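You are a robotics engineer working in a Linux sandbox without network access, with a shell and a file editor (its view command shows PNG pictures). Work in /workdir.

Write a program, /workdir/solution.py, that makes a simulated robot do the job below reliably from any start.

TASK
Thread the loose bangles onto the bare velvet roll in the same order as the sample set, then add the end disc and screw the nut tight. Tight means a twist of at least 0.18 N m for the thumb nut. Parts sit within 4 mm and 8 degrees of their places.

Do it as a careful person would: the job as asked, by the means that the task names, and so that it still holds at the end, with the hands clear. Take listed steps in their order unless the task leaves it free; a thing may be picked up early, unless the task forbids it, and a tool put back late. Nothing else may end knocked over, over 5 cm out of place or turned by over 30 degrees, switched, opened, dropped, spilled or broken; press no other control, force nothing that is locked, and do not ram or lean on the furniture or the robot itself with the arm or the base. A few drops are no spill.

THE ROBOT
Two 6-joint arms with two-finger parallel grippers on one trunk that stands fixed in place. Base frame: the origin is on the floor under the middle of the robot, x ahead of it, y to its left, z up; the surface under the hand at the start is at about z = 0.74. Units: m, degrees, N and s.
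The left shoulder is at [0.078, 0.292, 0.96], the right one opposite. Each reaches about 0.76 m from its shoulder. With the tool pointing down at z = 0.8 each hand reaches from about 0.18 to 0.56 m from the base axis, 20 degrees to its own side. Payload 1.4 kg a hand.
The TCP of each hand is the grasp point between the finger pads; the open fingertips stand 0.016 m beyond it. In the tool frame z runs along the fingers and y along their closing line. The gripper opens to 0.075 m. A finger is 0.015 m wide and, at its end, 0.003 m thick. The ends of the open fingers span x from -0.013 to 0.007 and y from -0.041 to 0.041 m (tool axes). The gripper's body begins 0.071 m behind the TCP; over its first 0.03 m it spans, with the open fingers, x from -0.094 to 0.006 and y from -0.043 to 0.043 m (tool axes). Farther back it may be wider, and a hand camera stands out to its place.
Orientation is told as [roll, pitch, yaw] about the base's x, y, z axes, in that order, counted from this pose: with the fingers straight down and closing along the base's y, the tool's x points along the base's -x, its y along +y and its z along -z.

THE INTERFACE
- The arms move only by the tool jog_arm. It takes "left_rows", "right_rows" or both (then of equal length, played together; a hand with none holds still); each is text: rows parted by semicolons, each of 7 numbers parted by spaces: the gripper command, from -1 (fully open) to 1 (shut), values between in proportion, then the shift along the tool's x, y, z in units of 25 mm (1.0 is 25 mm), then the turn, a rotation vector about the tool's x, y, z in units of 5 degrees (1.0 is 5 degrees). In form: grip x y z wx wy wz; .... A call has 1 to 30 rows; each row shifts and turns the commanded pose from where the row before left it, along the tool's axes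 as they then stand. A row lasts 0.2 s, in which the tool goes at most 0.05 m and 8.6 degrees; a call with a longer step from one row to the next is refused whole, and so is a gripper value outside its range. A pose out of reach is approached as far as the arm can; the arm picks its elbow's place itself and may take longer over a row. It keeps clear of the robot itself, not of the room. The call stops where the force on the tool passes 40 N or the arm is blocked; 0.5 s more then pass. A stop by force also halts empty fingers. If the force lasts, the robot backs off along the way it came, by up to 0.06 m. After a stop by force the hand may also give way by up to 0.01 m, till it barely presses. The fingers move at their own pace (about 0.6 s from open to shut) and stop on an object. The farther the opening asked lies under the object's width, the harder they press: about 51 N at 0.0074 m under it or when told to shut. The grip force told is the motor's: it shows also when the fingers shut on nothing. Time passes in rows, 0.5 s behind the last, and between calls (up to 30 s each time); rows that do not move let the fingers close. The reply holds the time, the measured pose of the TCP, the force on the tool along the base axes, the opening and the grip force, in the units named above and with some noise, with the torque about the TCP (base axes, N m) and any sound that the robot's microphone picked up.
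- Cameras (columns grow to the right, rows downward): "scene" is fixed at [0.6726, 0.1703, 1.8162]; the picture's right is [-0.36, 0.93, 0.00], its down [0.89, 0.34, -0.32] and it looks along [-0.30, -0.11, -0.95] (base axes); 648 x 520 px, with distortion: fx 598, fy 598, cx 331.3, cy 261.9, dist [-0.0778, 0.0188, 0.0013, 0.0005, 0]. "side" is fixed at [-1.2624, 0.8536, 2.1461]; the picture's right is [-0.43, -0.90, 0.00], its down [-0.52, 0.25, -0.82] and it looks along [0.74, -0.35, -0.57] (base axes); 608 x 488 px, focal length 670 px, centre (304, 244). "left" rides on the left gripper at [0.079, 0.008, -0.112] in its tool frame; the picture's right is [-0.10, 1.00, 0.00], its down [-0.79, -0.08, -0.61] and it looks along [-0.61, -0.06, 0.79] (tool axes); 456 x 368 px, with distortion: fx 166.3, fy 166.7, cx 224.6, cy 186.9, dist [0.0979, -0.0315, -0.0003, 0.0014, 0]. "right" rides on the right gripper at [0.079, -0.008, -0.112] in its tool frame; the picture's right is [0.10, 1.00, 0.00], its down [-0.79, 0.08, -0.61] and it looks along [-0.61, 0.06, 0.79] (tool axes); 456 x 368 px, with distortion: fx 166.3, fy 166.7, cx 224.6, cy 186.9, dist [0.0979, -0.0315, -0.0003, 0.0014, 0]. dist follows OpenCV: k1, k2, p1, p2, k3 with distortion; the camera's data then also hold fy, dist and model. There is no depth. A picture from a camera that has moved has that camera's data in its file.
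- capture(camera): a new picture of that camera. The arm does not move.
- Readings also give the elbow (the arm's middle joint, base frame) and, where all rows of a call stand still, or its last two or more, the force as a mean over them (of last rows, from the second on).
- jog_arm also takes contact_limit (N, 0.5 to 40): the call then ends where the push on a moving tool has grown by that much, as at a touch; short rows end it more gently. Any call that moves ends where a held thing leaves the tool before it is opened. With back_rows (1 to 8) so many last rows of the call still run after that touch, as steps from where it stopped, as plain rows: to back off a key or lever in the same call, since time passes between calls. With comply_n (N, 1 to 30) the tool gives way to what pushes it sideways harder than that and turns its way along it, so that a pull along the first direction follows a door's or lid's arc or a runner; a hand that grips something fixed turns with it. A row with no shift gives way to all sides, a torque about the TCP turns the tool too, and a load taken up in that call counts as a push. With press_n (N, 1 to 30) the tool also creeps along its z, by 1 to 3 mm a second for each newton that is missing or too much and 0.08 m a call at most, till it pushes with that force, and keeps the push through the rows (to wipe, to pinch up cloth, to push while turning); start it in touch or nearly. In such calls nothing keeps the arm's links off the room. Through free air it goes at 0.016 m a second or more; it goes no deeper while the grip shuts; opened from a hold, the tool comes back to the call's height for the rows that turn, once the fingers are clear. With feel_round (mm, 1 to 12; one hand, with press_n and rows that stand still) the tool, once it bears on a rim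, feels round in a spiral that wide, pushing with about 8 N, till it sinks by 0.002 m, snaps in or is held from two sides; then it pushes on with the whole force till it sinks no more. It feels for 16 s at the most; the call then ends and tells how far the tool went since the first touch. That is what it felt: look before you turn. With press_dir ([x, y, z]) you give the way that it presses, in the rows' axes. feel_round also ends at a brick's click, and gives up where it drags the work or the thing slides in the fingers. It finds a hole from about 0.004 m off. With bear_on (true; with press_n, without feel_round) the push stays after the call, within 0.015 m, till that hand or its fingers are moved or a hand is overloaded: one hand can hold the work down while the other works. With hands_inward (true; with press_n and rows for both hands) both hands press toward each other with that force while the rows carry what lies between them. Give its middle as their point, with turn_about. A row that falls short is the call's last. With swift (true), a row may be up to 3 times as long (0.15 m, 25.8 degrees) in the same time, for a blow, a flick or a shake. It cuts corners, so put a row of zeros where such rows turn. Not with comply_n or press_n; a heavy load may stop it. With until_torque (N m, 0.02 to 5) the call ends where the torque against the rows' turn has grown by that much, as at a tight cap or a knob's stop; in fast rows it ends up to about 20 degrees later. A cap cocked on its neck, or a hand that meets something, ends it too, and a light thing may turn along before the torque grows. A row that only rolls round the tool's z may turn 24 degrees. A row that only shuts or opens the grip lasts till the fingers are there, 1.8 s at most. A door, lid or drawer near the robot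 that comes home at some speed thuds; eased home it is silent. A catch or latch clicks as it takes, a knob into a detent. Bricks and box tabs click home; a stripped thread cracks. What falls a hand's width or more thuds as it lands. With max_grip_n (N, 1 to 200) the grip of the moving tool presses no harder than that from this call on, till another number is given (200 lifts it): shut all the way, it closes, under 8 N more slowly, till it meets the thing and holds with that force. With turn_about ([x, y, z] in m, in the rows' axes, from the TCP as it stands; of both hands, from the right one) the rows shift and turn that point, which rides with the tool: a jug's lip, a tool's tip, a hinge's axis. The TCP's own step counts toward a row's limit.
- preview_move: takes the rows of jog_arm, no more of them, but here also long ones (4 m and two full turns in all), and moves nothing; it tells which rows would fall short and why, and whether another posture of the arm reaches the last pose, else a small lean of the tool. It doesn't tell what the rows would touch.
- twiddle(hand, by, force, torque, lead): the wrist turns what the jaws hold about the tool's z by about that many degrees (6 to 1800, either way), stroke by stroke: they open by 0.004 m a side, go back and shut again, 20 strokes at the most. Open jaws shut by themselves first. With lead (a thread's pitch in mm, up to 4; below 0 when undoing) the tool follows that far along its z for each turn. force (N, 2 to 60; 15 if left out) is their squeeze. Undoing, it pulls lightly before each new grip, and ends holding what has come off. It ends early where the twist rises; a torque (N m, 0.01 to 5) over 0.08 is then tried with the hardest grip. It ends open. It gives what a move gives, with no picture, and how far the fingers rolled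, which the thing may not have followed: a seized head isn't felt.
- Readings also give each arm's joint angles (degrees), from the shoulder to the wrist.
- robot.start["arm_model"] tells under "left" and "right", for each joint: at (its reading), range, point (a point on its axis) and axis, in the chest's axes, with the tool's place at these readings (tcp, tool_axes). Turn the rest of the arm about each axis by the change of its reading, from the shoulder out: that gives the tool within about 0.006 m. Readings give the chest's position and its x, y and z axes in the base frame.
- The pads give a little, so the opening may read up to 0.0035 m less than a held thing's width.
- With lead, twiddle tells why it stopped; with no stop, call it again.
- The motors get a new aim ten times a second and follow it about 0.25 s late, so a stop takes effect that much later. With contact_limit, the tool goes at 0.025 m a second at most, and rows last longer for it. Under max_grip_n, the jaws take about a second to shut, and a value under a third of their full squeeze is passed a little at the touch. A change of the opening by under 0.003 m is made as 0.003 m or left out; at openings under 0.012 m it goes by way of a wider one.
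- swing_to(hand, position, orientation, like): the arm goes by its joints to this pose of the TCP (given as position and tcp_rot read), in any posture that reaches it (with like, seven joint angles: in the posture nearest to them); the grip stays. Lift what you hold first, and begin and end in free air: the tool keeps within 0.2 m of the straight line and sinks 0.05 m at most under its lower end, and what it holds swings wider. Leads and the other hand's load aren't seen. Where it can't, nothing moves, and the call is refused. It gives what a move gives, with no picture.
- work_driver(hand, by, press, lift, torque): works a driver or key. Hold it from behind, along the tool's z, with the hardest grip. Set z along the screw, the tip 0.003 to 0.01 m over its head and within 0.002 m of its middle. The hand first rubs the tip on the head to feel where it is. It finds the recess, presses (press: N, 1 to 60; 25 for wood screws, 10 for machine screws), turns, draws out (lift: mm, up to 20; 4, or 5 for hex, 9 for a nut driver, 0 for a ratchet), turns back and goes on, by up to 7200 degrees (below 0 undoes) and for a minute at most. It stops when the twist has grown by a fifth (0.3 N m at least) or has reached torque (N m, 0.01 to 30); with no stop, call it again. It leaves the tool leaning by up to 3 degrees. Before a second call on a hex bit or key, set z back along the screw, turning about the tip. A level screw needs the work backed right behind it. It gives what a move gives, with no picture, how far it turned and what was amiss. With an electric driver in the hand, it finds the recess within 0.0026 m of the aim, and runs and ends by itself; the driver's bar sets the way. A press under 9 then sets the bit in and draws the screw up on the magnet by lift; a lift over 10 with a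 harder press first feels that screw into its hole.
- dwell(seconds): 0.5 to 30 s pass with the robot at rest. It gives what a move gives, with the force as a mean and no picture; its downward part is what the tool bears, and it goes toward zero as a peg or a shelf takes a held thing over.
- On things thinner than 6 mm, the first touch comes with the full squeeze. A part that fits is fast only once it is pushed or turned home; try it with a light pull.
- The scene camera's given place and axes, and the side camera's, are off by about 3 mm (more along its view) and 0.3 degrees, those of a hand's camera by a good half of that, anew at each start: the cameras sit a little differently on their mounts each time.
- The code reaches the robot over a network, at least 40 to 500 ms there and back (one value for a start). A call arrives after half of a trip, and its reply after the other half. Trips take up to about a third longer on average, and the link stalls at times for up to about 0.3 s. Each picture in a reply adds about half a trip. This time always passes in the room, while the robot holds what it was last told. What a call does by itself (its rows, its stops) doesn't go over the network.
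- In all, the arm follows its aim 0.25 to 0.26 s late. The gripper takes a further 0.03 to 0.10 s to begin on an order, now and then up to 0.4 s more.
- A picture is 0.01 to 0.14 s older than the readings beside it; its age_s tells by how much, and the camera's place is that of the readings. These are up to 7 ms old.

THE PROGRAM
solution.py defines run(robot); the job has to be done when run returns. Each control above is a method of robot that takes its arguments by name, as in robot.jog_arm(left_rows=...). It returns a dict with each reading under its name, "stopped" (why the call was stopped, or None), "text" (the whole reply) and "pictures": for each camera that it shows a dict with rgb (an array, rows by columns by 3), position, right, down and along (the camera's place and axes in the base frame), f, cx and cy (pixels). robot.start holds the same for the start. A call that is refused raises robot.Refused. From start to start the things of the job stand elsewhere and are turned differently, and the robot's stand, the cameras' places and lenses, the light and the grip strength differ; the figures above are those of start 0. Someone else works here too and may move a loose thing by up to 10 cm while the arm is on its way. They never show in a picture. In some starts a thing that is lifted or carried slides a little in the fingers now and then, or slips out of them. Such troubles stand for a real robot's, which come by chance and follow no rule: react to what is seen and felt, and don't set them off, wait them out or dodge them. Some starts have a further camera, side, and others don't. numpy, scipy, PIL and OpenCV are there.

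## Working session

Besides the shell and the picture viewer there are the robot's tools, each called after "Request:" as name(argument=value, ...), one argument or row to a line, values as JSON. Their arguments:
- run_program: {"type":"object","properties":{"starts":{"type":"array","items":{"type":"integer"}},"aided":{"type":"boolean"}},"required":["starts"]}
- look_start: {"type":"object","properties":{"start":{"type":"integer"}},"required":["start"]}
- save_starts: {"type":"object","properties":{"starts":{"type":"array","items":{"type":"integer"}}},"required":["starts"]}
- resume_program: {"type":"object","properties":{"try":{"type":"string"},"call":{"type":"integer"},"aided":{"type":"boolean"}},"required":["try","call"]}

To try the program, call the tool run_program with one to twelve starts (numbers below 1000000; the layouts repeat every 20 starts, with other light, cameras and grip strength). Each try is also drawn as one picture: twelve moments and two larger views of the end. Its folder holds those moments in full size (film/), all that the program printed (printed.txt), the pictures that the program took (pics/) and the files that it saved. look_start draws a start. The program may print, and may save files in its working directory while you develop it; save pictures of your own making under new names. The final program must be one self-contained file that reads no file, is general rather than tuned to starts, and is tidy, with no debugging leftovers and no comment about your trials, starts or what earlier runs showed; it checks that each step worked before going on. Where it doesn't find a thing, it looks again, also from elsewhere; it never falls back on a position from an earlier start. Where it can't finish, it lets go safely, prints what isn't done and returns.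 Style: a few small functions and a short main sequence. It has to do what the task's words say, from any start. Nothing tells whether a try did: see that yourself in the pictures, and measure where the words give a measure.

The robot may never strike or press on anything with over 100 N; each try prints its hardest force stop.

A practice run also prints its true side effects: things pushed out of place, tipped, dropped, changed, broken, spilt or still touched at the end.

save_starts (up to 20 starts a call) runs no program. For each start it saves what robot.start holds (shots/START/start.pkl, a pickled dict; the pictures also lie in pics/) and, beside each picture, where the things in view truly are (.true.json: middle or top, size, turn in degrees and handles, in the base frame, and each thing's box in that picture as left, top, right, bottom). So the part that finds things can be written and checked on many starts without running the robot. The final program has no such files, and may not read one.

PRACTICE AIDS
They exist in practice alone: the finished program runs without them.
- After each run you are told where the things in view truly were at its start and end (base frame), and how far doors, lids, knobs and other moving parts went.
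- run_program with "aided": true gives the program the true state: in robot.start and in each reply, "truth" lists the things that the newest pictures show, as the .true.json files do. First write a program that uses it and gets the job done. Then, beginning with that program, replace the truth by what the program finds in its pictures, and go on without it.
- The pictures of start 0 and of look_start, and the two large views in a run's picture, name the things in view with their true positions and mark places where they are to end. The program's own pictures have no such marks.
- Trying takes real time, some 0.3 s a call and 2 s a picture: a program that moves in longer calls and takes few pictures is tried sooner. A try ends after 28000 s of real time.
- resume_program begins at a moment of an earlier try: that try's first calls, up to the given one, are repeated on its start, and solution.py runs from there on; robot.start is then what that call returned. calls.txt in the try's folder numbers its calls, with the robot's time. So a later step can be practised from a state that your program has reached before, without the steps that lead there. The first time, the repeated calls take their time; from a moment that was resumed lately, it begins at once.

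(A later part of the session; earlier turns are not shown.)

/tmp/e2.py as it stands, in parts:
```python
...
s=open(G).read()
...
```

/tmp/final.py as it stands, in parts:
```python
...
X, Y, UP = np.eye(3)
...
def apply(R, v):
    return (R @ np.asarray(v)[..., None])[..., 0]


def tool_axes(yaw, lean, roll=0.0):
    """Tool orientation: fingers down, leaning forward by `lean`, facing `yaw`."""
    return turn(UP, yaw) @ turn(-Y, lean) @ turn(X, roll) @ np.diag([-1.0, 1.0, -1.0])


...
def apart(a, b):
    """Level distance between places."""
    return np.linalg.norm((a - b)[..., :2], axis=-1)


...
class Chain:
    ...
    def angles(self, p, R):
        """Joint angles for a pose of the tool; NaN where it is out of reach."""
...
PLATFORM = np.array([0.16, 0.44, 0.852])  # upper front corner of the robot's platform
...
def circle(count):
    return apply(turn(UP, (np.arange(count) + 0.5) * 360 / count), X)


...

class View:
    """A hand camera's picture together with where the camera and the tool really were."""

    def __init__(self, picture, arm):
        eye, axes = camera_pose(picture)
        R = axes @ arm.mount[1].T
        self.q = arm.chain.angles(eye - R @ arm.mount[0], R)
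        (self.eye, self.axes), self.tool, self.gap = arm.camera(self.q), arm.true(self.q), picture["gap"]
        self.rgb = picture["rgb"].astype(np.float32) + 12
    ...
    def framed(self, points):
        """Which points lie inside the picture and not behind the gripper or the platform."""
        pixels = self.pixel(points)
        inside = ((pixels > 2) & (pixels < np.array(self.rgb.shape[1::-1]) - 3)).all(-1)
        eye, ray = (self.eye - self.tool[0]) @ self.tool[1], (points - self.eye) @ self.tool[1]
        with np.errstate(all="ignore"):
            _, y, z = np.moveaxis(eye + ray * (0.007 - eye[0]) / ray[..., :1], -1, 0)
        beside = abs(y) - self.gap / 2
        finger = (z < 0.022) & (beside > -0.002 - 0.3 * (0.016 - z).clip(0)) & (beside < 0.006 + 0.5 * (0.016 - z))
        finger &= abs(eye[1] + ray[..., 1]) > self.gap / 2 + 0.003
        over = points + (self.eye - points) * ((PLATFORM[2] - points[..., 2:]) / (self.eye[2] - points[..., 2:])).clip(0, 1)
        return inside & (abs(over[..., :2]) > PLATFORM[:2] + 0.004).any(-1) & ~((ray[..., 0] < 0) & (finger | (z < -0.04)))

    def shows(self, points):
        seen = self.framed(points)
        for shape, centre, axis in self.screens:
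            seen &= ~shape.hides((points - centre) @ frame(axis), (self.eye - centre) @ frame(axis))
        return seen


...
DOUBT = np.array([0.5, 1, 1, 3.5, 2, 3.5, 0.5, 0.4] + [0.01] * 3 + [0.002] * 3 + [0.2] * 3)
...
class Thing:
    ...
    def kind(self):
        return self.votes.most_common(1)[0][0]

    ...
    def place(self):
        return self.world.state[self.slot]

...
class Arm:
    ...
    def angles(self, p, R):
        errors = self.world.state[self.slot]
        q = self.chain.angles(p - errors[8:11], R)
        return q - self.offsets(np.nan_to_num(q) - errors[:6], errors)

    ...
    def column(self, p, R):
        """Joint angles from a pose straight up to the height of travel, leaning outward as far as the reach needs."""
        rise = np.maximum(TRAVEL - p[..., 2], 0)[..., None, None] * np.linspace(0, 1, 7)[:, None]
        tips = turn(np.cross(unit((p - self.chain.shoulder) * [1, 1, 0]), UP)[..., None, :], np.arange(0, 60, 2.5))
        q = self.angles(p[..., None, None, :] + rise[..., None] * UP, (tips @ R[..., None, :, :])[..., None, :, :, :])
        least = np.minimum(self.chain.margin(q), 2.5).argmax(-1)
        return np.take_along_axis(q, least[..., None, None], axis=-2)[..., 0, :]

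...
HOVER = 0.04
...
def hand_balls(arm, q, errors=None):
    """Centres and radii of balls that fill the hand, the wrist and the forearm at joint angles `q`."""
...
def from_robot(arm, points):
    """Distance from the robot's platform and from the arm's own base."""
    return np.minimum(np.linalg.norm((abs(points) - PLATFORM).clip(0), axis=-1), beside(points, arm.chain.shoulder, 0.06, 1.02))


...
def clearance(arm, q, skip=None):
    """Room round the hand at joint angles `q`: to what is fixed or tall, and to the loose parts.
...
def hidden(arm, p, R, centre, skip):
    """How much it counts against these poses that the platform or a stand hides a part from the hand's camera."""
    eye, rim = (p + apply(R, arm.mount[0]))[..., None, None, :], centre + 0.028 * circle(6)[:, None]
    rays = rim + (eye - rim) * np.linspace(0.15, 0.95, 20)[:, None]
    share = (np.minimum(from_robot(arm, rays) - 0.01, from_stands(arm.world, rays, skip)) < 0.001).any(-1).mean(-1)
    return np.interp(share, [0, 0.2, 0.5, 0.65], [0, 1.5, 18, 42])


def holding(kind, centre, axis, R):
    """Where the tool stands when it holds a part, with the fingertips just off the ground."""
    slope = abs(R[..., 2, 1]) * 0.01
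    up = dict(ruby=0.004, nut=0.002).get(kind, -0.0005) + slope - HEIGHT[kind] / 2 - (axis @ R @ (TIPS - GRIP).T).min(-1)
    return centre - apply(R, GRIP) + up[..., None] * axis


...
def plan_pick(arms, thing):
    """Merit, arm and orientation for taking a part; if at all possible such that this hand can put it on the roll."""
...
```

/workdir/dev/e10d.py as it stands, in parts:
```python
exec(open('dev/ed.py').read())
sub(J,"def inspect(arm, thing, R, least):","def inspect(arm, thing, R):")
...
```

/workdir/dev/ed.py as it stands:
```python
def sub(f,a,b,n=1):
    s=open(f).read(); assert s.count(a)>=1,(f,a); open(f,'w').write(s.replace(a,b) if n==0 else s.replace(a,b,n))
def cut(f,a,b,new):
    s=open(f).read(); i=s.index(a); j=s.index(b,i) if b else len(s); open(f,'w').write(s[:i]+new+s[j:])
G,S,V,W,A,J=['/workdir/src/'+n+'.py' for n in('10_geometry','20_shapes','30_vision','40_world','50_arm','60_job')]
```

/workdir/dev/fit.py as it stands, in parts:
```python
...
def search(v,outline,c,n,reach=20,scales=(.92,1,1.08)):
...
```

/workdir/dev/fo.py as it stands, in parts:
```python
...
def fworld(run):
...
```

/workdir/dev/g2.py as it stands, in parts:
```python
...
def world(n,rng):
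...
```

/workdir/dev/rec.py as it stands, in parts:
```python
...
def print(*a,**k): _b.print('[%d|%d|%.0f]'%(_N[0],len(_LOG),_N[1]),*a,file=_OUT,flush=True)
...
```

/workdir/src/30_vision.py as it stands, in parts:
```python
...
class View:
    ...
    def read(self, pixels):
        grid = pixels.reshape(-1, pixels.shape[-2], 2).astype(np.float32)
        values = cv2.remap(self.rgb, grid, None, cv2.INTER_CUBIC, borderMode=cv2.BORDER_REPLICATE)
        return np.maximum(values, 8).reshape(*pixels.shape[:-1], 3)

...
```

```bash
cd /workdir && cat > dev/f6.py <<'EOF'
"""pick plans in all layouts, with each layout's own map shift"""
from g2 import *
import re
exec(open('/workdir/src/60_job.py').read())
def dbg(*a): pass
SH={}
for f in glob.glob('/workdir/runs/03[2-5]_start8*/out.txt'):
    n=int(re.search(r'start(\d+)',f)[1])%20
    T=[[float(x) for x in m] for m in re.findall(r'track.*?T\(([-+.\d]+) ([-+.\d]+) ([-+.\d]+)\)',open(f).read())]
    if T: SH.setdefault(n,[]).append(np.median(T,axis=0)[:2].round())
rng=np.random.default_rng(int(sys.argv[1]))
for n in range(20):
    W,arms,b=world(n,rng); s=''
    if len(W.stands)<2 or n not in SH: print(n,'none'); continue
    sh=np.mean(SH[n],axis=0)/1000
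    for t in W.things+list(W.stands.values()): W.state[t.slot[:2]]+=sh
    for t in W.things:
        if .24<t.place[0]<.57: continue
        for dx in((-.003,) if t.place[0]<.26 else (.004,)):
            W.state[t.slot[0]]+=dx
            val,arm,R=plan_pick(arms,t); h=hidden(arm,holding(t.kind,t.place,t.axis,R),R,t.place,t)
            if val<-14 or h>2: s+=' %s(%.3f,%.2f)v%.0f h%.0f L%.0f;'%(t.kind[:2],*t.place[:2],val,h,np.degrees(np.arcsin(-R[:,0]@t.axis)))
            W.state[t.slot[0]]-=dx
    print(n,[int(x[0]) for x in SH[n]],s,flush=True)
EOF
(python3 dev/f6.py 1 > /tmp/a.txt & python3 dev/f6.py 2 > /tmp/b.txt; wait; cat /tmp/a.txt; grep ';' /tmp/b.txt)
```

```text
0 [1] 
1 [8, 8] 
2 [-12, -12]  bl(0.194,0.03)v-14 h0 L-26;
3 [-4, -5] 
4 [-13, -13]  gr(0.187,0.05)v-37 h42 L-4; te(0.191,-0.22)v-23 h9 L-20;
5 [5, 4] 
6 [-8, -7]  bl(0.208,0.05)v-2 h9 L-8;
7 [0, -1] 
8 [-3] 
9 [1, 1] 
10 [-9, -9]  ru(0.633,-0.05)v-15 h0 L42;
11 [-7, -7]  bl(0.208,0.05)v-3 h9 L-8;
12 [-2] 
13 [1] 
14 [-11] 
15 [-9] 
16 [-11] 
17 [1, 1, 0]  go(0.208,0.11)v-2 h9 L-8;
18 [-13] 
19 [-4] 
1 [8, 8]  go(0.217,-0.19)v-2 h9 L-8;
2 [-12, -12]  bl(0.194,0.03)v-14 h0 L-26;
4 [-13, -13]  gr(0.187,0.05)v-37 h42 L-4; te(0.191,-0.22)v-21 h9 L-20;
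6 [-8, -7]  bl(0.194,-0.08)v-18 h0 L-26;
10 [-9, -9]  ru(0.633,-0.05)v-15 h0 L42;
11 [-7, -7]  bl(0.208,0.05)v-3 h9 L-8;
```

```bash
cd /workdir && cat > dev/f7.py <<'EOF'
from fo import *
W,A,arms=fworld('036_start1004')
t=min(W.things,key=lambda t:apart(t.place,np.array([.19,.046,0])))
W.things=[x for x in W.things if x is t or x.place[1]<0]
arm=arms[0]
for x in (.189,.186):
    W.state[t.slot[0]]=x
    Ys=np.arange(-43,-10,5.); Ls=np.array([-44,-38,-32,-26,-20,-16])
    R=tool_axes(Ys,Ls[:,None]); p=holding('green',t.place,UP,R)
    q=np.concatenate([arm.angles(p,R)[...,None,:],arm.column(p+HOVER*UP,R)],axis=-2)
    margin=np.minimum(arm.chain.margin(q[...,0,:]),arm.chain.margin(arm.angles(p+HOVER*UP,R)))
    fixed=clearance(arm,q,t)[0].min(-1); h=hidden(arm,p,R,t.place,t)
    eye=p+apply(R,arm.mount[0]); pts=t.place+.029*circle(36)
    over=pts+(eye[...,None,:]-pts)*((PLATFORM[2]-pts[:,2:])/(eye[...,None,2:]-pts[:,2:])); vis=(over[...,0]>.164).mean(-1)
    print('x',x,'margin/fixed/hidden/visible'); print('    ',' '.join('%16.0f'%y for y in Ys))
    for i,l in enumerate(Ls): print('%4d'%l,' '.join('%4.0f/%4.1f/%2.0f/%.1f'%(margin[i,j],fixed[i,j]*1000,h[i,j],vis[i,j]) for j in range(len(Ys))))
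    j=3;i=2; balls,rad=hand_balls(arm,q[i,j]); d=from_robot(arm,hand_balls(arm,q[i,j],0*DOUBT)[0])-rad; print(np.unravel_index(d.argmin(),d.shape),d.min(),(from_robot(arm,balls)-rad).min(), q[i,j,0],arm.chain.low,arm.chain.high)
EOF
python3 dev/f7.py; grep -h "STOPPED" runs/03[0-5]_start*/out.txt | cut -c1-220 | tail -12
```

```text
x 0.189 margin/fixed/hidden/visible
                  -43              -38              -33              -28              -23              -18              -13
 -44   -3/-8.9/ 0/1.0   -2/-8.9/ 0/1.0   -0/-8.9/ 0/1.0    2/-8.9/ 0/1.0    4/-8.9/ 0/1.0    6/-8.9/ 0/1.0    9/-13.2/ 0/1.0
 -38    5/-5.1/ 9/1.0    6/-2.3/ 9/1.0    7/ 0.6/ 9/1.0    9/ 1.6/ 9/1.0   11/-1.8/ 9/1.0   13/-4.1/ 9/1.0   15/-6.1/ 9/1.0
 -32   12/-5.1/ 9/1.0   13/-2.4/ 9/1.0   14/ 0.6/ 9/1.0   16/ 3.8/ 9/1.0   17/ 5.8/ 9/1.0   19/ 5.8/ 9/1.0   21/-2.1/ 9/1.0
 -26   19/-5.1/ 9/1.0   20/-2.3/ 9/1.0   21/ 0.6/ 9/1.0   22/ 3.8/ 9/1.0   24/ 7.0/ 9/1.0   26/10.4/ 9/1.0   27/ 4.4/ 9/1.0
 -20   26/-5.0/ 9/1.0   27/-2.3/ 9/1.0   28/ 0.6/ 9/1.0   29/ 3.7/ 9/0.9   30/ 6.9/ 9/0.8   32/10.3/42/0.7   33/13.5/42/0.7
 -16   31/-5.6/ 9/0.8   32/-2.3/42/0.7   33/ 0.6/42/0.7   34/ 3.7/42/0.6   35/ 6.9/42/0.6   36/10.2/42/0.5   37/13.7/42/0.4
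(np.int64(2), np.int64(3)) 0.0107507571892814 0.004959537861567751 [-51.4223 -34.3724  72.091   -9.6015 -12.8088 -20.6636] [-172.99   -177.9895   15.     -164.2225  -87.9993 -117.9908] [148.01    28.0105 161.2101  11.7775  88.0007 118.0092]
x 0.186 margin/fixed/hidden/visible
                  -43              -38              -33              -28              -23              -18              -13
 -44   -2/-8.9/ 9/1.0   -1/-8.9/ 9/1.0    0/-8.9/ 9/1.0    2/-8.9/ 9/1.0    4/-8.9/ 9/1.0    7/-8.9/ 9/1.0    9/-12.1/ 9/1.0
 -38    5/-8.1/ 9/1.0    6/-5.3/ 9/1.0    8/-2.5/ 9/1.0    9/ 0.7/ 9/1.0   11/ 1.0/ 9/1.0   13/-1.2/ 9/1.0   16/-4.7/ 9/1.0
 -32   12/-8.2/ 9/1.0   13/-5.4/ 9/1.0   15/-2.4/ 9/1.0   16/ 0.7/ 9/1.0   18/ 4.0/ 9/1.0   20/ 5.8/ 9/1.0   22/-0.3/ 9/1.0
 -26   19/-8.1/ 9/1.0   20/-5.3/ 9/1.0   22/-2.4/ 9/1.0   23/ 0.7/ 9/1.0   24/ 4.0/ 9/1.0   26/ 7.4/ 9/1.0   28/ 6.6/ 9/1.0
 -20   27/-8.1/ 9/1.0   27/-5.3/ 9/0.8   28/-2.4/ 9/0.8   29/ 0.7/42/0.7   31/ 3.9/42/0.7   32/ 7.3/42/0.6   34/10.7/42/0.6
 -16   31/-8.7/42/0.7   32/-5.4/42/0.6   33/-2.5/42/0.6   34/ 0.6/42/0.5   35/ 3.8/42/0.4   36/ 7.2/42/0.4   37/10.6/42/0.4
(np.int64(2), np.int64(3)) 0.007716806214152303 0.0019595630010859656 [-51.7599 -34.7204  72.8172 -10.0401 -12.9765 -20.9634] [-172.99   -177.9895   15.     -164.2225  -87.9993 -117.9908] [148.01    28.0105 161.2101  11.7775  88.0007 118.0092]
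[439|89|979] STOPPED stopped in row 16 (right hand): the force on the tool passed its limit at 40 N (the readings are fro [0.3253, -0.2045, 0.865] [1.2, -18.1, 37.0] [0.1, 0.5, -0.2] ['find_part', 'inspect', 'visit', 'fo
[886|198|1924] STOPPED stopped in row 8 (left hand): the arm was blocked (hand on something outside); the commanded pose is [0.4747, 0.0612, 0.9054] [-1.3, -57.7, -27.8] [-0.4, 1.0, 1.4] ['fetch', 'set_down', 'settle', '
[889|198|1935] STOPPED stopped in row 16 (left hand): the force on the tool passed its limit at 40 N (the readings are from [0.4338, 0.0717, 0.8792] [-2.2, -45.9, -28.9] [-1.5, 0.8, 3.2] ['free_hands', 'set_down', 'visit
[1015|227|2272] STOPPED stopped in row 14 (right hand): the force on the tool passed its limit at 40 N (the readings are fro [0.3623, 0.1392, 0.8735] [2.3, -28.3, 15.5] [-0.7, 0.2, 1.2] ['free_hands', 'set_down', 'visit'
[1006|271|2105] STOPPED stopped in row 15 (right hand): the arm was blocked (hand on something outside); the commanded pose  [0.368, 0.1689, 0.919] [-0.8, -46.2, 63.3] [0.0, -0.9, 1.4] ['free_hands', 'set_down', 'visit',
[1010|271|2114] STOPPED stopped in row 15 (right hand): the force on the tool passed its limit at 46 N (the readings are fro [0.3053, 0.0612, 0.9337] [-0.5, -19.8, 63.2] [0.3, -0.3, 0.6] ['free_hands', 'set_down', 'visit
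[1215|322|2746] STOPPED stopped in row 12 (left hand): the arm was blocked (hand on something outside); the commanded pose i [0.4192, 0.0058, 0.9116] [30.9, -41.0, -112.0] [0.5, 0.2, 0.5] ['find_part', 'inspect', 'visit'
[1220|322|2759] STOPPED stopped in row 12 (left hand): the arm was blocked (hand on something outside); the commanded pose i [0.4173, 0.0075, 0.911] [31.3, -40.7, -112.4] [-0.4, 0.1, -0.3] ['find_part', 'inspect', 'visit
[1225|322|2772] STOPPED stopped in row 12 (left hand): the arm was blocked (hand on something outside); the commanded pose i [0.4207, 0.0044, 0.9119] [32.6, -41.0, -113.4] [1.4, -1.1, -0.5] ['find_part', 'inspect', 'visi
[1230|322|2785] STOPPED stopped in row 12 (left hand): the arm was blocked (hand on something outside); the commanded pose i [0.4169, 0.0062, 0.9112] [31.1, -40.9, -112.4] [0.5, 0.0, 0.8] ['find_part', 'inspect', 'visit'
[1235|322|2797] STOPPED stopped in row 12 (left hand): the arm was blocked (hand on something outside); the commanded pose i [0.4173, 0.0056, 0.9123] [31.3, -41.4, -112.3] [0.3, 0.3, -0.3] ['find_part', 'inspect', 'visit
[1240|322|2810] STOPPED stopped in row 12 (left hand): the arm was blocked (hand on something outside); the commanded pose i [0.4227, 0.0044, 0.9128] [32.8, -40.9, -113.5] [-2.0, -0.4, 5.3] ['find_part', 'inspect', 'visi
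```

```bash
cd /workdir && cat > /tmp/e5.py <<'EOF'
exec(open('dev/ed.py').read())
sub(V,'''class View:''','''def past_platform(eye, points):
    """Which points the robot's platform does not hide from the eye."""
    over = points + (eye - points) * ((PLATFORM[2] - points[..., 2:]) / (eye[..., 2:] - points[..., 2:])).clip(0, 1)
    return (abs(over[..., :2]) > PLATFORM[:2] + 0.004).any(-1)


class View:''')
cut(V,'''        over = points + (self.eye - points)''','''    def shows''','''        return inside & past_platform(self.eye, points) & ~((ray[..., 0] < 0) & (finger | (z < -0.04)))

''')
sub(A,"    return np.interp(share, [0, 0.2, 0.5, 0.65], [0, 1.5, 18, 42])","""    lost = past_platform(eye[..., 0, :], centre + 0.029 * circle(24)).mean(-1) < 0.58
    return np.interp(share, [0, 0.2, 0.7], [0, 1.5, 30]) + 25 * lost""")
EOF
python3 /tmp/e5.py && python3 dev/final.py && cat > dev/f8.py <<'EOF'
from g2 import *
def dbg(*a): pass
for seed in range(int(sys.argv[1]),int(sys.argv[1])+6):
    rng=np.random.default_rng(seed); W,arms,b=world(4,rng); s=''
    for t in W.things+list(W.stands.values()): W.state[t.slot[0]]-=.013
    t=min(W.things,key=lambda t:apart(t.place,np.array([.19,.046,0])))
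    for x in(.184,.187,.19,.193):
        W.state[t.slot[0]]=x
        val,arm,R=plan_pick(arms,t); p=holding(t.kind,t.place,t.axis,R)
        s+='  | %.3f v%4.0f %s L%3.0f vis %.2f'%(x,val,arm.side[0],np.degrees(np.arcsin(-R[:,0]@t.axis)),past_platform(p+R@arm.mount[0],t.place+.029*circle(24)).mean())
    print(seed,W.state[[1,2,3,4,5]].round(1),s,flush=True)
EOF
(python3 dev/f8.py 0 > /tmp/a.txt & python3 dev/f8.py 6 > /tmp/b.txt; wait; cat /tmp/a.txt /tmp/b.txt); python3 dev/f1.py | grep -v '^ '
```

```text
1686 lines
0 [-0.1  0.6  0.4 -1.1  1.3]   | 0.184 v -26 l L-26 vis 1.00  | 0.187 v -26 l L-26 vis 1.00  | 0.190 v -22 r L-20 vis 1.00  | 0.193 v -20 l L-32 vis 1.00
1 [ 0.8  0.3 -4.6  1.8  1.6]   | 0.184 v -68 r L -8 vis 0.00  | 0.187 v -68 r L -8 vis 0.00  | 0.190 v -68 r L -8 vis 0.00  | 0.193 v -50 l L  0 vis 0.00
2 [-0.5 -0.4 -8.5  3.6  4. ]   | 0.184 v -68 r L  0 vis 0.00  | 0.187 v -68 r L -4 vis 0.00  | 0.190 v -41 r L-16 vis 0.58  | 0.193 v -67 r L -8 vis 0.00
3 [-2.6  0.4 -2.  -0.9 -0.8]   | 0.184 v -41 r L-20 vis 0.58  | 0.187 v -43 l L-20 vis 0.58  | 0.190 v -22 r L-20 vis 1.00  | 0.193 v -22 r L-16 vis 0.83
4 [-0.2  1.7  2.3 -3.3 -0. ]   | 0.184 v -26 l L-26 vis 1.00  | 0.187 v -26 l L-26 vis 1.00  | 0.190 v -23 l L-20 vis 0.83  | 0.193 v -20 l L-32 vis 1.00
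5 [-1.3 -0.2  1.5  2.3  0.4]   | 0.184 v -50 l L -8 vis 0.00  | 0.187 v -43 l L-20 vis 0.58  | 0.190 v -27 l L-26 vis 1.00  | 0.193 v -23 l L-20 vis 0.92
6 [ 1.8 -2.6 -0.5  2.   4.7]   | 0.184 v -41 r L-20 vis 0.58  | 0.187 v -67 r L  0 vis 0.00  | 0.190 v -22 r L-20 vis 1.00  | 0.193 v -22 r L-16 vis 0.83
7 [ 0.3 -0.3 -3.1 -0.9 -3.5]   | 0.184 v -50 l L -4 vis 0.00  | 0.187 v -43 l L-20 vis 0.58  | 0.190 v -50 l L -8 vis 0.00  | 0.193 v -24 l L-20 vis 0.92
8 [-1.3 -1.4 -1.2 -4.6 -0.7]   | 0.184 v -41 r L-20 vis 0.58  | 0.187 v -41 r L-20 vis 0.67  | 0.190 v -22 r L-20 vis 1.00  | 0.193 v -20 l L-32 vis 1.00
9 [ 0.2 -1.7  2.3  2.3 -1.6]   | 0.184 v -41 r L-20 vis 0.58  | 0.187 v -27 l L-26 vis 1.00  | 0.190 v -22 r L-20 vis 1.00  | 0.193 v -20 l L-32 vis 1.00
10 [-0.7 -0.8  0.9 -0.5  0.4]   | 0.184 v -50 l L -8 vis 0.00  | 0.187 v -26 l L-26 vis 1.00  | 0.190 v -27 l L-26 vis 1.00  | 0.193 v -20 l L-32 vis 1.00
11 [ 1.4  1.2 -1.8 -0.6 -1.8]   | 0.184 v -27 l L-26 vis 1.00  | 0.187 v -26 l L-26 vis 1.00  | 0.190 v -24 l L-20 vis 0.83  | 0.193 v -20 l L-32 vis 1.00
left heading -63 dx 0
right heading 70 dx 0
-23.101575424531934 left -19.999999999999993 -22.976849322338836
left heading -63 dx 0.002
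-19.94986331064698 left -32.0 -32.61914298766141
```

```bash
cd /workdir && ls && ls dev && wc -l src/* solution.py && diff -r src src_036 | head -150
```

```text
__pycache__
dev
pics
runs
shots
solution.py
src
src_032
src_033
src_035
src_036
src_036pre
src_ctx5
src_ctx7
src_ctx8
src_ctx9
start0
view
a1.pkl
a1.py
a2.py
a3.py
a4.py
a5.py
a6.py
a7.py
b1.py
b10.py
b11.py
b12.py
b13.py
b1b.py
b2.py
b3.py
b4.py
b5.py
b6.py
b7.py
b8.py
b9.py
bench.py
body.pkl
build.sh
c1.py
c2.py
c3.py
cal.py
cal2.py
cols.pkl
crop.py
cross.pkl
d1.py
d2.py
dbg.py
det.py
e1.py
e10a.py
e10b.py
e10c.py
e10d.py
e2.py
e3.py
e4.py
e5.py
e6.py
e7.py
e9a.py
ed.py
f1.py
f2.py
f3.py
f4.py
f5.py
f6.py
f7.py
f8.py
final.py
final_036.py
fit.py
fo.py
g1.py
g2.py
g3.py
g4.py
g5.py
g6.py
g7.py
g8.py
g9.py
h1.py
k1.py
k2.py
k3.py
k4.py
kin.py
lib0.py
lib1.py
lib2.py
mkset.py
mm.py
modes.py
mont.py
mv.py
n1.py
nuts.pkl
nutviews.pkl
o.sh
off.py
oracle.py
out.sh
p1.py
p2.py
p3.pkl
p3.py
p4.pkl
p4.py
pp.py
q.sh
r.sh
r1.py
r2.py
rec.py
s1.py
s2.py
s3.py
s4.py
s5.py
set_blue.pkl
set_disc.pkl
set_gold.pkl
set_green.pkl
set_nut.pkl
set_pearl.pkl
set_ruby.pkl
set_teal.pkl
sh.py
sheet.py
stacks.pkl
strips.pkl
summ.py
t1.py
t10.py
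t2.py
t3.py
t4.py
t5.py
t6.py
tk.py
v1.py
vis.py
x_body.py
x_collect.py
x_fr.py
x_settle.py
x_short.py
x_squeeze.py
x_survey.py
x_thread.py
x_tol.py
   105 src/10_geometry.py
   120 src/20_shapes.py
   376 src/30_vision.py
   110 src/40_world.py
   340 src/50_arm.py
   665 src/60_job.py
  1666 solution.py
  3382 total
diff -r src/10_geometry.py src_036/10_geometry.py
98,102d97
<     def limited(self, q):
<         """Joint angles within the limits; an arm that is too straight keeps its direction and the tool's orientation."""
<         short = np.maximum(self.low[2] + 0.2 - q[..., 2:3], 0)
<         return np.clip(q + short * [0, -0.5, 1, -0.5, 0, 0], self.low + 0.2, self.high - 0.2)
< 
diff -r src/30_vision.py src_036/30_vision.py
10,15d9
< def past_platform(eye, points):
<     """Which points the robot's platform does not hide from the eye."""
<     over = points + (eye - points) * ((PLATFORM[2] - points[..., 2:]) / (eye[..., 2:] - points[..., 2:])).clip(0, 1)
<     return (abs(over[..., :2]) > PLATFORM[:2] + 0.004).any(-1)
< 
< 
57c51,52
<         return inside & past_platform(self.eye, points) & ~((ray[..., 0] < 0) & (finger | (z < -0.04)))
---
>         over = points + (self.eye - points) * ((PLATFORM[2] - points[..., 2:]) / (self.eye[2] - points[..., 2:])).clip(0, 1)
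>         return inside & (abs(over[..., :2]) > PLATFORM[:2] + 0.004).any(-1) & ~((ray[..., 0] < 0) & (finger | (z < -0.04)))
173,175d167
< # Hue and lightness of each kind on a stand.
< BANDS = dict(gold=(0.17, -0.63, -0.22), teal=(-0.7, 0.07, -0.5), pearl=(-0.07, 0.02, 0.25), blue=(-0.28, 0.72, -0.5),
<              green=(-0.6, -0.59, -0.48), ruby=(0.21, -0.11, -0.17), velvet=(0.31, 0.19, -0.2), base=(0.13, -0.05, -0.07))
319,324d310
< def likeness(colours, kind):
<     """How well the colours within an outline on the roll suit a bangle of this kind, from 0 to 1."""
<     coloured = kind not in HUES or hue(np.median(colours, axis=0)) @ (turn(UP, HUES[kind]) @ X)[:2] > 0.3
<     return coloured * (1 - is_velvet(colours).mean())
< 
< 
337c323
<                 quality *= as_guessed * likeness(tints(view, SHAPES[kind], centre, axis), kind)
---
>                 quality *= as_guessed * (1 - is_velvet(tints(view, SHAPES[kind], centre, axis)).mean())
340a327,330
> 
> 
> BANDS = dict(gold=(0.17, -0.63, -0.22), teal=(-0.7, 0.07, -0.5), pearl=(-0.07, 0.02, 0.25), blue=(-0.28, 0.72, -0.5),
>              green=(-0.6, -0.59, -0.48), ruby=(0.21, -0.11, -0.17), velvet=(0.31, 0.19, -0.2), base=(0.13, -0.05, -0.07))
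diff -r src/50_arm.py src_036/50_arm.py
67c67
<         aims = np.vstack([self.aim, self.chain.limited(np.asarray(aims))])
---
>         aims = np.vstack([self.aim, np.clip(aims, self.chain.low + 0.2, self.chain.high - 0.2)])
236,237c236
<     lost = past_platform(eye[..., 0, :], centre + 0.029 * circle(24)).mean(-1) < 0.58
<     return np.interp(share, [0, 0.2, 0.7], [0, 1.5, 30]) + 25 * lost
---
>     return np.interp(share, [0, 0.2, 0.7], [0, 1.5, 30])
272c271
<         value = here + np.where((there > -50) & (abs(LEANS - 12) <= 20), there, -14)
---
>         value = here + np.where((there > -50) & (abs(LEANS - 12) <= 20), there, -20)
330c329
<     """Arm and orientations, in clockwise steps, of a wide stroke round the nut; if at all possible with reach to spare."""
---
>     """Arm and orientations, in clockwise steps, of a wide stroke round the nut."""
333d331
<         spare = 0.032 * UP + 0.004 * unit((nut - arm.chain.shoulder) * [1, 1, 0])
336,337c334
<             p = holding("nut", nut, UP, R)
<             value = merit(arm, p, R, arm.world.stands["roll"], 0.01) - 10 * (arm.chain.margin(arm.angles(p + spare, R)) < 2.5)
---
>             value = merit(arm, holding("nut", nut, UP, R), R, arm.world.stands["roll"], 0.01)
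diff -r src/60_job.py src_036/60_job.py
619c619
<     for _ in range(6):
---
>     for _ in range(5):
629,630d628
<         if not tight and len(strokes.free) == before:
<             strokes = None  # not one stroke worked, so they are planned anew
```

```bash
cd /workdir && sed -n 170,340p src/50_arm.py
```

```text
HOVER = 0.04
STEP = 12  # degrees of the nut's turn between two readings of the twist
YAWS, LEANS = np.arange(-100.0, 101, 10), np.r_[-50:-20:6, -20:36:4, 36:80:6]


def hand_balls(arm, q, errors=None):
    """Centres and radii of balls that fill the hand, the wrist and the forearm at joint angles `q`."""
    q = np.nan_to_num(q)
    p, R = arm.true(q, errors)
    wrist = p + apply(R, arm.chain.wrist)
    elbow, end, read = arm.chain.joints(q)
    links = [wrist + apply(R @ turn(UP, -q[..., 5]), -0.055 * X)]
    links += [wrist - read + end + (elbow - end) * t for t in (0, 0.25, 0.5)]
    centres = [p[..., None, :] + HAND[:, :3] @ np.swapaxes(R, -1, -2), np.stack(links, -2)]
    return np.concatenate(centres, axis=-2), np.append(HAND[:, 3], [0.04, 0.036, 0.032, 0.032])


def beside(points, place, radius, top):
    """Distance from an upright cylinder."""
    return np.maximum(apart(points, place) - radius, points[..., 2] - top)


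def from_robot(arm, points):
    """Distance from the robot's platform and from the arm's own base."""
    return np.minimum(np.linalg.norm((abs(points) - PLATFORM).clip(0), axis=-1), beside(points, arm.chain.shoulder, 0.06, 1.02))


def from_stands(world, points, skip):
    """Distance from the roll, the sample set and its card."""
    gaps = [beside(points, thing.place, 0.056, BOARD + BASE_TOP) + 0.008 for thing in world.stands.values()]
    gaps += [beside(points, thing.place, 0.031, BOARD + 0.193) for thing in world.stands.values() if thing is not skip]
    card = [world.stands["sample"].place + [-0.062, y, 0] for y in (-0.025, 0, 0.025)]
    gaps += [beside(points, place, 0.012, BOARD + 0.045) + 0.008 for place in card]
    return np.min(gaps, axis=0)


def clearance(arm, q, skip=None):
    """Room round the hand at joint angles `q`: to what is fixed or tall, and to the loose parts.

    The robot keeps clear of itself by its readings, so the hand needs room where it is read to be, too.
    The room to both sides of the work is not known, and the arm stays out of it.
    """
    (balls, radii), read = hand_balls(arm, q), hand_balls(arm, q, 0 * DOUBT)[0]
    sides = np.maximum(0.55, abs(balls[..., :1, 1] + balls[..., 1:2, 1]) / 2 + 0.14)
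    fixed = [from_robot(arm, balls), from_robot(arm, read) - 0.007, from_stands(arm.world, balls, skip),
             balls[..., 2] - BOARD - 0.002 + (radii < 0.011), sides - abs(balls[..., 1])]
    loose = [beside(balls, thing.place, SHAPES[thing.kind].corner[:, 0].max(), thing.place[2] + 0.015)
             for thing in arm.world.things if thing is not skip]
    return [(np.min(gaps + [balls[..., 0] * 0 + 1], axis=0) - radii).min(-1) for gaps in (fixed, loose)]


def merit(arm, p, R, skip=None, rise=HOVER):
    """How good these poses are, to be reached from straight above; far below zero where they will not do."""
    q = np.concatenate([arm.angles(p, R)[..., None, :], arm.column(p + rise * UP, R)], axis=-2)
    margin = np.minimum(arm.chain.margin(q[..., 0, :]), arm.chain.margin(arm.angles(p + rise * UP, R)))
    fixed, loose = (gaps.min(-1) for gaps in clearance(arm, q, skip))
    value = np.minimum(margin, 12) / 12 + np.minimum(fixed, 0.025) * 100 + np.minimum(loose, 0.008) * 200
    value -= abs(q[..., 0, 5]) / 150
    return value - 100 * ((margin < 2.5) | (arm.chain.margin(q).min(-1) < 1) | (fixed < 0.002))


def hidden(arm, p, R, centre, skip):
    """How much it counts against these poses that the platform or a stand hides a part from the hand's camera."""
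    eye, rim = (p + apply(R, arm.mount[0]))[..., None, None, :], centre + 0.028 * circle(6)[:, None]
    rays = rim + (eye - rim) * np.linspace(0.15, 0.95, 20)[:, None]
    share = (np.minimum(from_robot(arm, rays) - 0.01, from_stands(arm.world, rays, skip)) < 0.001).any(-1).mean(-1)
    lost = past_platform(eye[..., 0, :], centre + 0.029 * circle(24)).mean(-1) < 0.58
    return np.interp(share, [0, 0.2, 0.7], [0, 1.5, 30]) + 25 * lost


def holding(kind, centre, axis, R):
    """Where the tool stands when it holds a part, with the fingertips just off the ground."""
    slope = abs(R[..., 2, 1]) * 0.01
    up = dict(ruby=0.004, nut=0.002).get(kind, -0.0005) + slope - HEIGHT[kind] / 2 - (axis @ R @ (TIPS - GRIP).T).min(-1)
    return centre - apply(R, GRIP) + up[..., None] * axis


def standing(point, R):
    """Where the tool stands when its fingertips are just down to a point's height, on both sides of it."""
    return point - apply(R, [0.003, 0, 0.016]) * [1, 1, 0] - (R[..., 2, :] @ TIPS.T).min(-1)[..., None] * UP


def grasps(arm, kind, centre, axis=UP, skip=None, rise=HOVER, blocked=()):
    """For each lean, the best orientation in which to hold a part at this place, and its merit.

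    The fingers close level; above all on a bangle that hangs on the roll, which would else be pressed against it.
    """
    R = frame(axis) @ tool_axes(heading(centre - arm.chain.shoulder) + YAWS, LEANS[:, None])
    p = holding(kind, centre, axis, R)
    value = merit(arm, p, R, skip, rise) - hidden(arm, p, R, centre, skip)
    value -= (20 if centre[2] > BOARD + 0.1 else 2) * abs(R[..., 2, 1])
    value -= sum(25 * (R[..., 1] @ line) ** 8 for line in blocked)
    return R[np.arange(len(R)), value.argmax(1)], value.max(1)


def plan_pick(arms, thing):
    """Merit, arm and orientation for taking a part; if at all possible such that this hand can put it on the roll."""
    kind, roll, options = thing.kind, thing.world.stands["roll"], []
    skip = roll if thing.place[2] > BOARD + 0.1 else thing
    for arm in arms:
        R, here = grasps(arm, kind, thing.place, thing.axis, skip, blocked=thing.blocked)
        there = grasps(arm, kind, roll.place + poised(kind) * UP, UP, roll, HOVER + 0.015)[1]
        value = here + np.where((there > -50) & (abs(LEANS - 12) <= 20), there, -14)
        value -= abs(LEANS - 16) / 20 + (abs(LEANS - 6) - 26).clip(0) / 4
        options.append((value.max(), arm, R[value.argmax()]))
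    return max(options, key=lambda option: option[0])


def plan_carry(arm, centre, lean, skip=None):
    """Merit and yaw for holding the part in the hand at this place."""
    yaws = heading(centre - arm.chain.shoulder) + YAWS
    R = tool_axes(yaws, lean)
    p = centre - apply(R, arm.held.centre)
    value = merit(arm, p, R, skip) - hidden(arm, p, R, centre, skip)
    return value.max(), yaws[value.argmax()]


def plan_watch(arm, p, R):
    """Merit and pose for the other hand, to see the top of the roll across this hand's line of sight.

    Its wide-angle camera sees finest what is near and well to the side of the picture.
    """
    other, roll = arm.other, arm.world.stands["roll"]
    top, swerves = roll.place + ROLL_TOP * UP, np.arange(-36, 37, 12)
    swerve, aside, far, lean = (grid.ravel() for grid in np.meshgrid(
        np.append(swerves, swerves + 180), [-50, -38, 0, 38, 50], np.arange(0.17, 0.34, 0.02), [12, 28]))
    ray, axes = apply(turn(UP, heading(R[:, 1]) + swerve), X), tool_axes(heading(R[:, 1]) + swerve + aside, lean)
    eye = apply(axes, other.mount[0])
    places = top + 0.06 * UP - far[:, None] * ray - eye * [1, 1, 0]
    keep = other.chain.margin(other.angles(places, axes)) > 2.5
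    if not keep.any():
        return -100, p, R
    places, axes, ray, sight = places[keep], axes[keep], ray[keep], (top - places - eye)[keep]
    q = other.angles(places, axes)
    mine, radii = hand_balls(arm, arm.angles(p + np.array([0, 0.025, 0.05])[:, None] * UP, R))
    theirs = hand_balls(other, q + (other.q - q) * np.array([0, 0.2, 0.45])[:, None, None])[0][..., None, None, :]
    gap = (np.linalg.norm(theirs - mine, axis=-1) - radii - radii[:, None, None]).min((0, -1, -2, -3))
    rims = np.array([sight + way * 0.03 * R[:, 0] * [1, 1, 0] for way in (1, -1)])
    local = apply(np.swapaxes(axes @ other.mount[1], 1, 2), rims)
    ends = local[..., :2] / local[..., 2:]
    behind = top + sight[:, None] * np.linspace(0.2, 1.5, 10)[:, None]
    size = np.linalg.norm(ends[0] - ends[1], axis=1) / np.linalg.norm(R[:2, 0])
    value = merit(other, places, axes, rise=0) + 4 * np.log2(size / 0.2)
    value += 8 * abs(ray @ R[:, 1]) + 60 * np.minimum(gap, 0.05) - 100 * ((gap < 0.03) | (abs(ends[..., 0]).max(0) > 1.17))
    value -= 2 * (from_stands(arm.world, behind, roll) < 0.02).any(1) + hidden(other, places, axes, top - 0.1 * UP, roll) / 4
    return value.max(), places[value.argmax()], axes[value.argmax()]


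def plan_nudge(arms, top, way):
    """Merit, arm and orientation for lowering the fingertips beside the roll's top, with the closing line about this way."""
    options = []
    for arm in arms:
        R = tool_axes(heading(top - arm.chain.shoulder) + YAWS, LEANS[abs(LEANS - 20) <= 12][:, None]).reshape(-1, 3, 3)
        value = merit(arm, standing(top - 0.012 * UP, R), R, arm.world.stands["roll"])
        value += 10 * abs(R[..., 1] @ way) - 3 * R[:, 2, 2]
        options.append((value.max(), arm, R[value.argmax()]))
    return max(options, key=lambda option: option[0])


def plan_strokes(arms, nut):
    """Arm and orientations, in clockwise steps, of a wide stroke round the nut; if at all possible with reach to spare."""
    options = []
    for arm in arms:
        spare = 0.032 * UP + 0.004 * unit((nut - arm.chain.shoulder) * [1, 1, 0])
        for lean in LEANS[abs(LEANS - 16) <= 16]:
            R = tool_axes(heading(nut - arm.chain.shoulder) + np.arange(96, -97, -STEP), lean)
            p = holding("nut", nut, UP, R)
            value = merit(arm, p, R, arm.world.stands["roll"], 0.01) - 10 * (arm.chain.margin(arm.angles(p + spare, R)) < 2.5)
            options += [(count + value[first:first + count].min() - lean / 8, arm, R[first:first + count])
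                        for count in range(4, 11) for first in range(len(R) - count + 1)]
    return max(options, key=lambda option: option[0])
```

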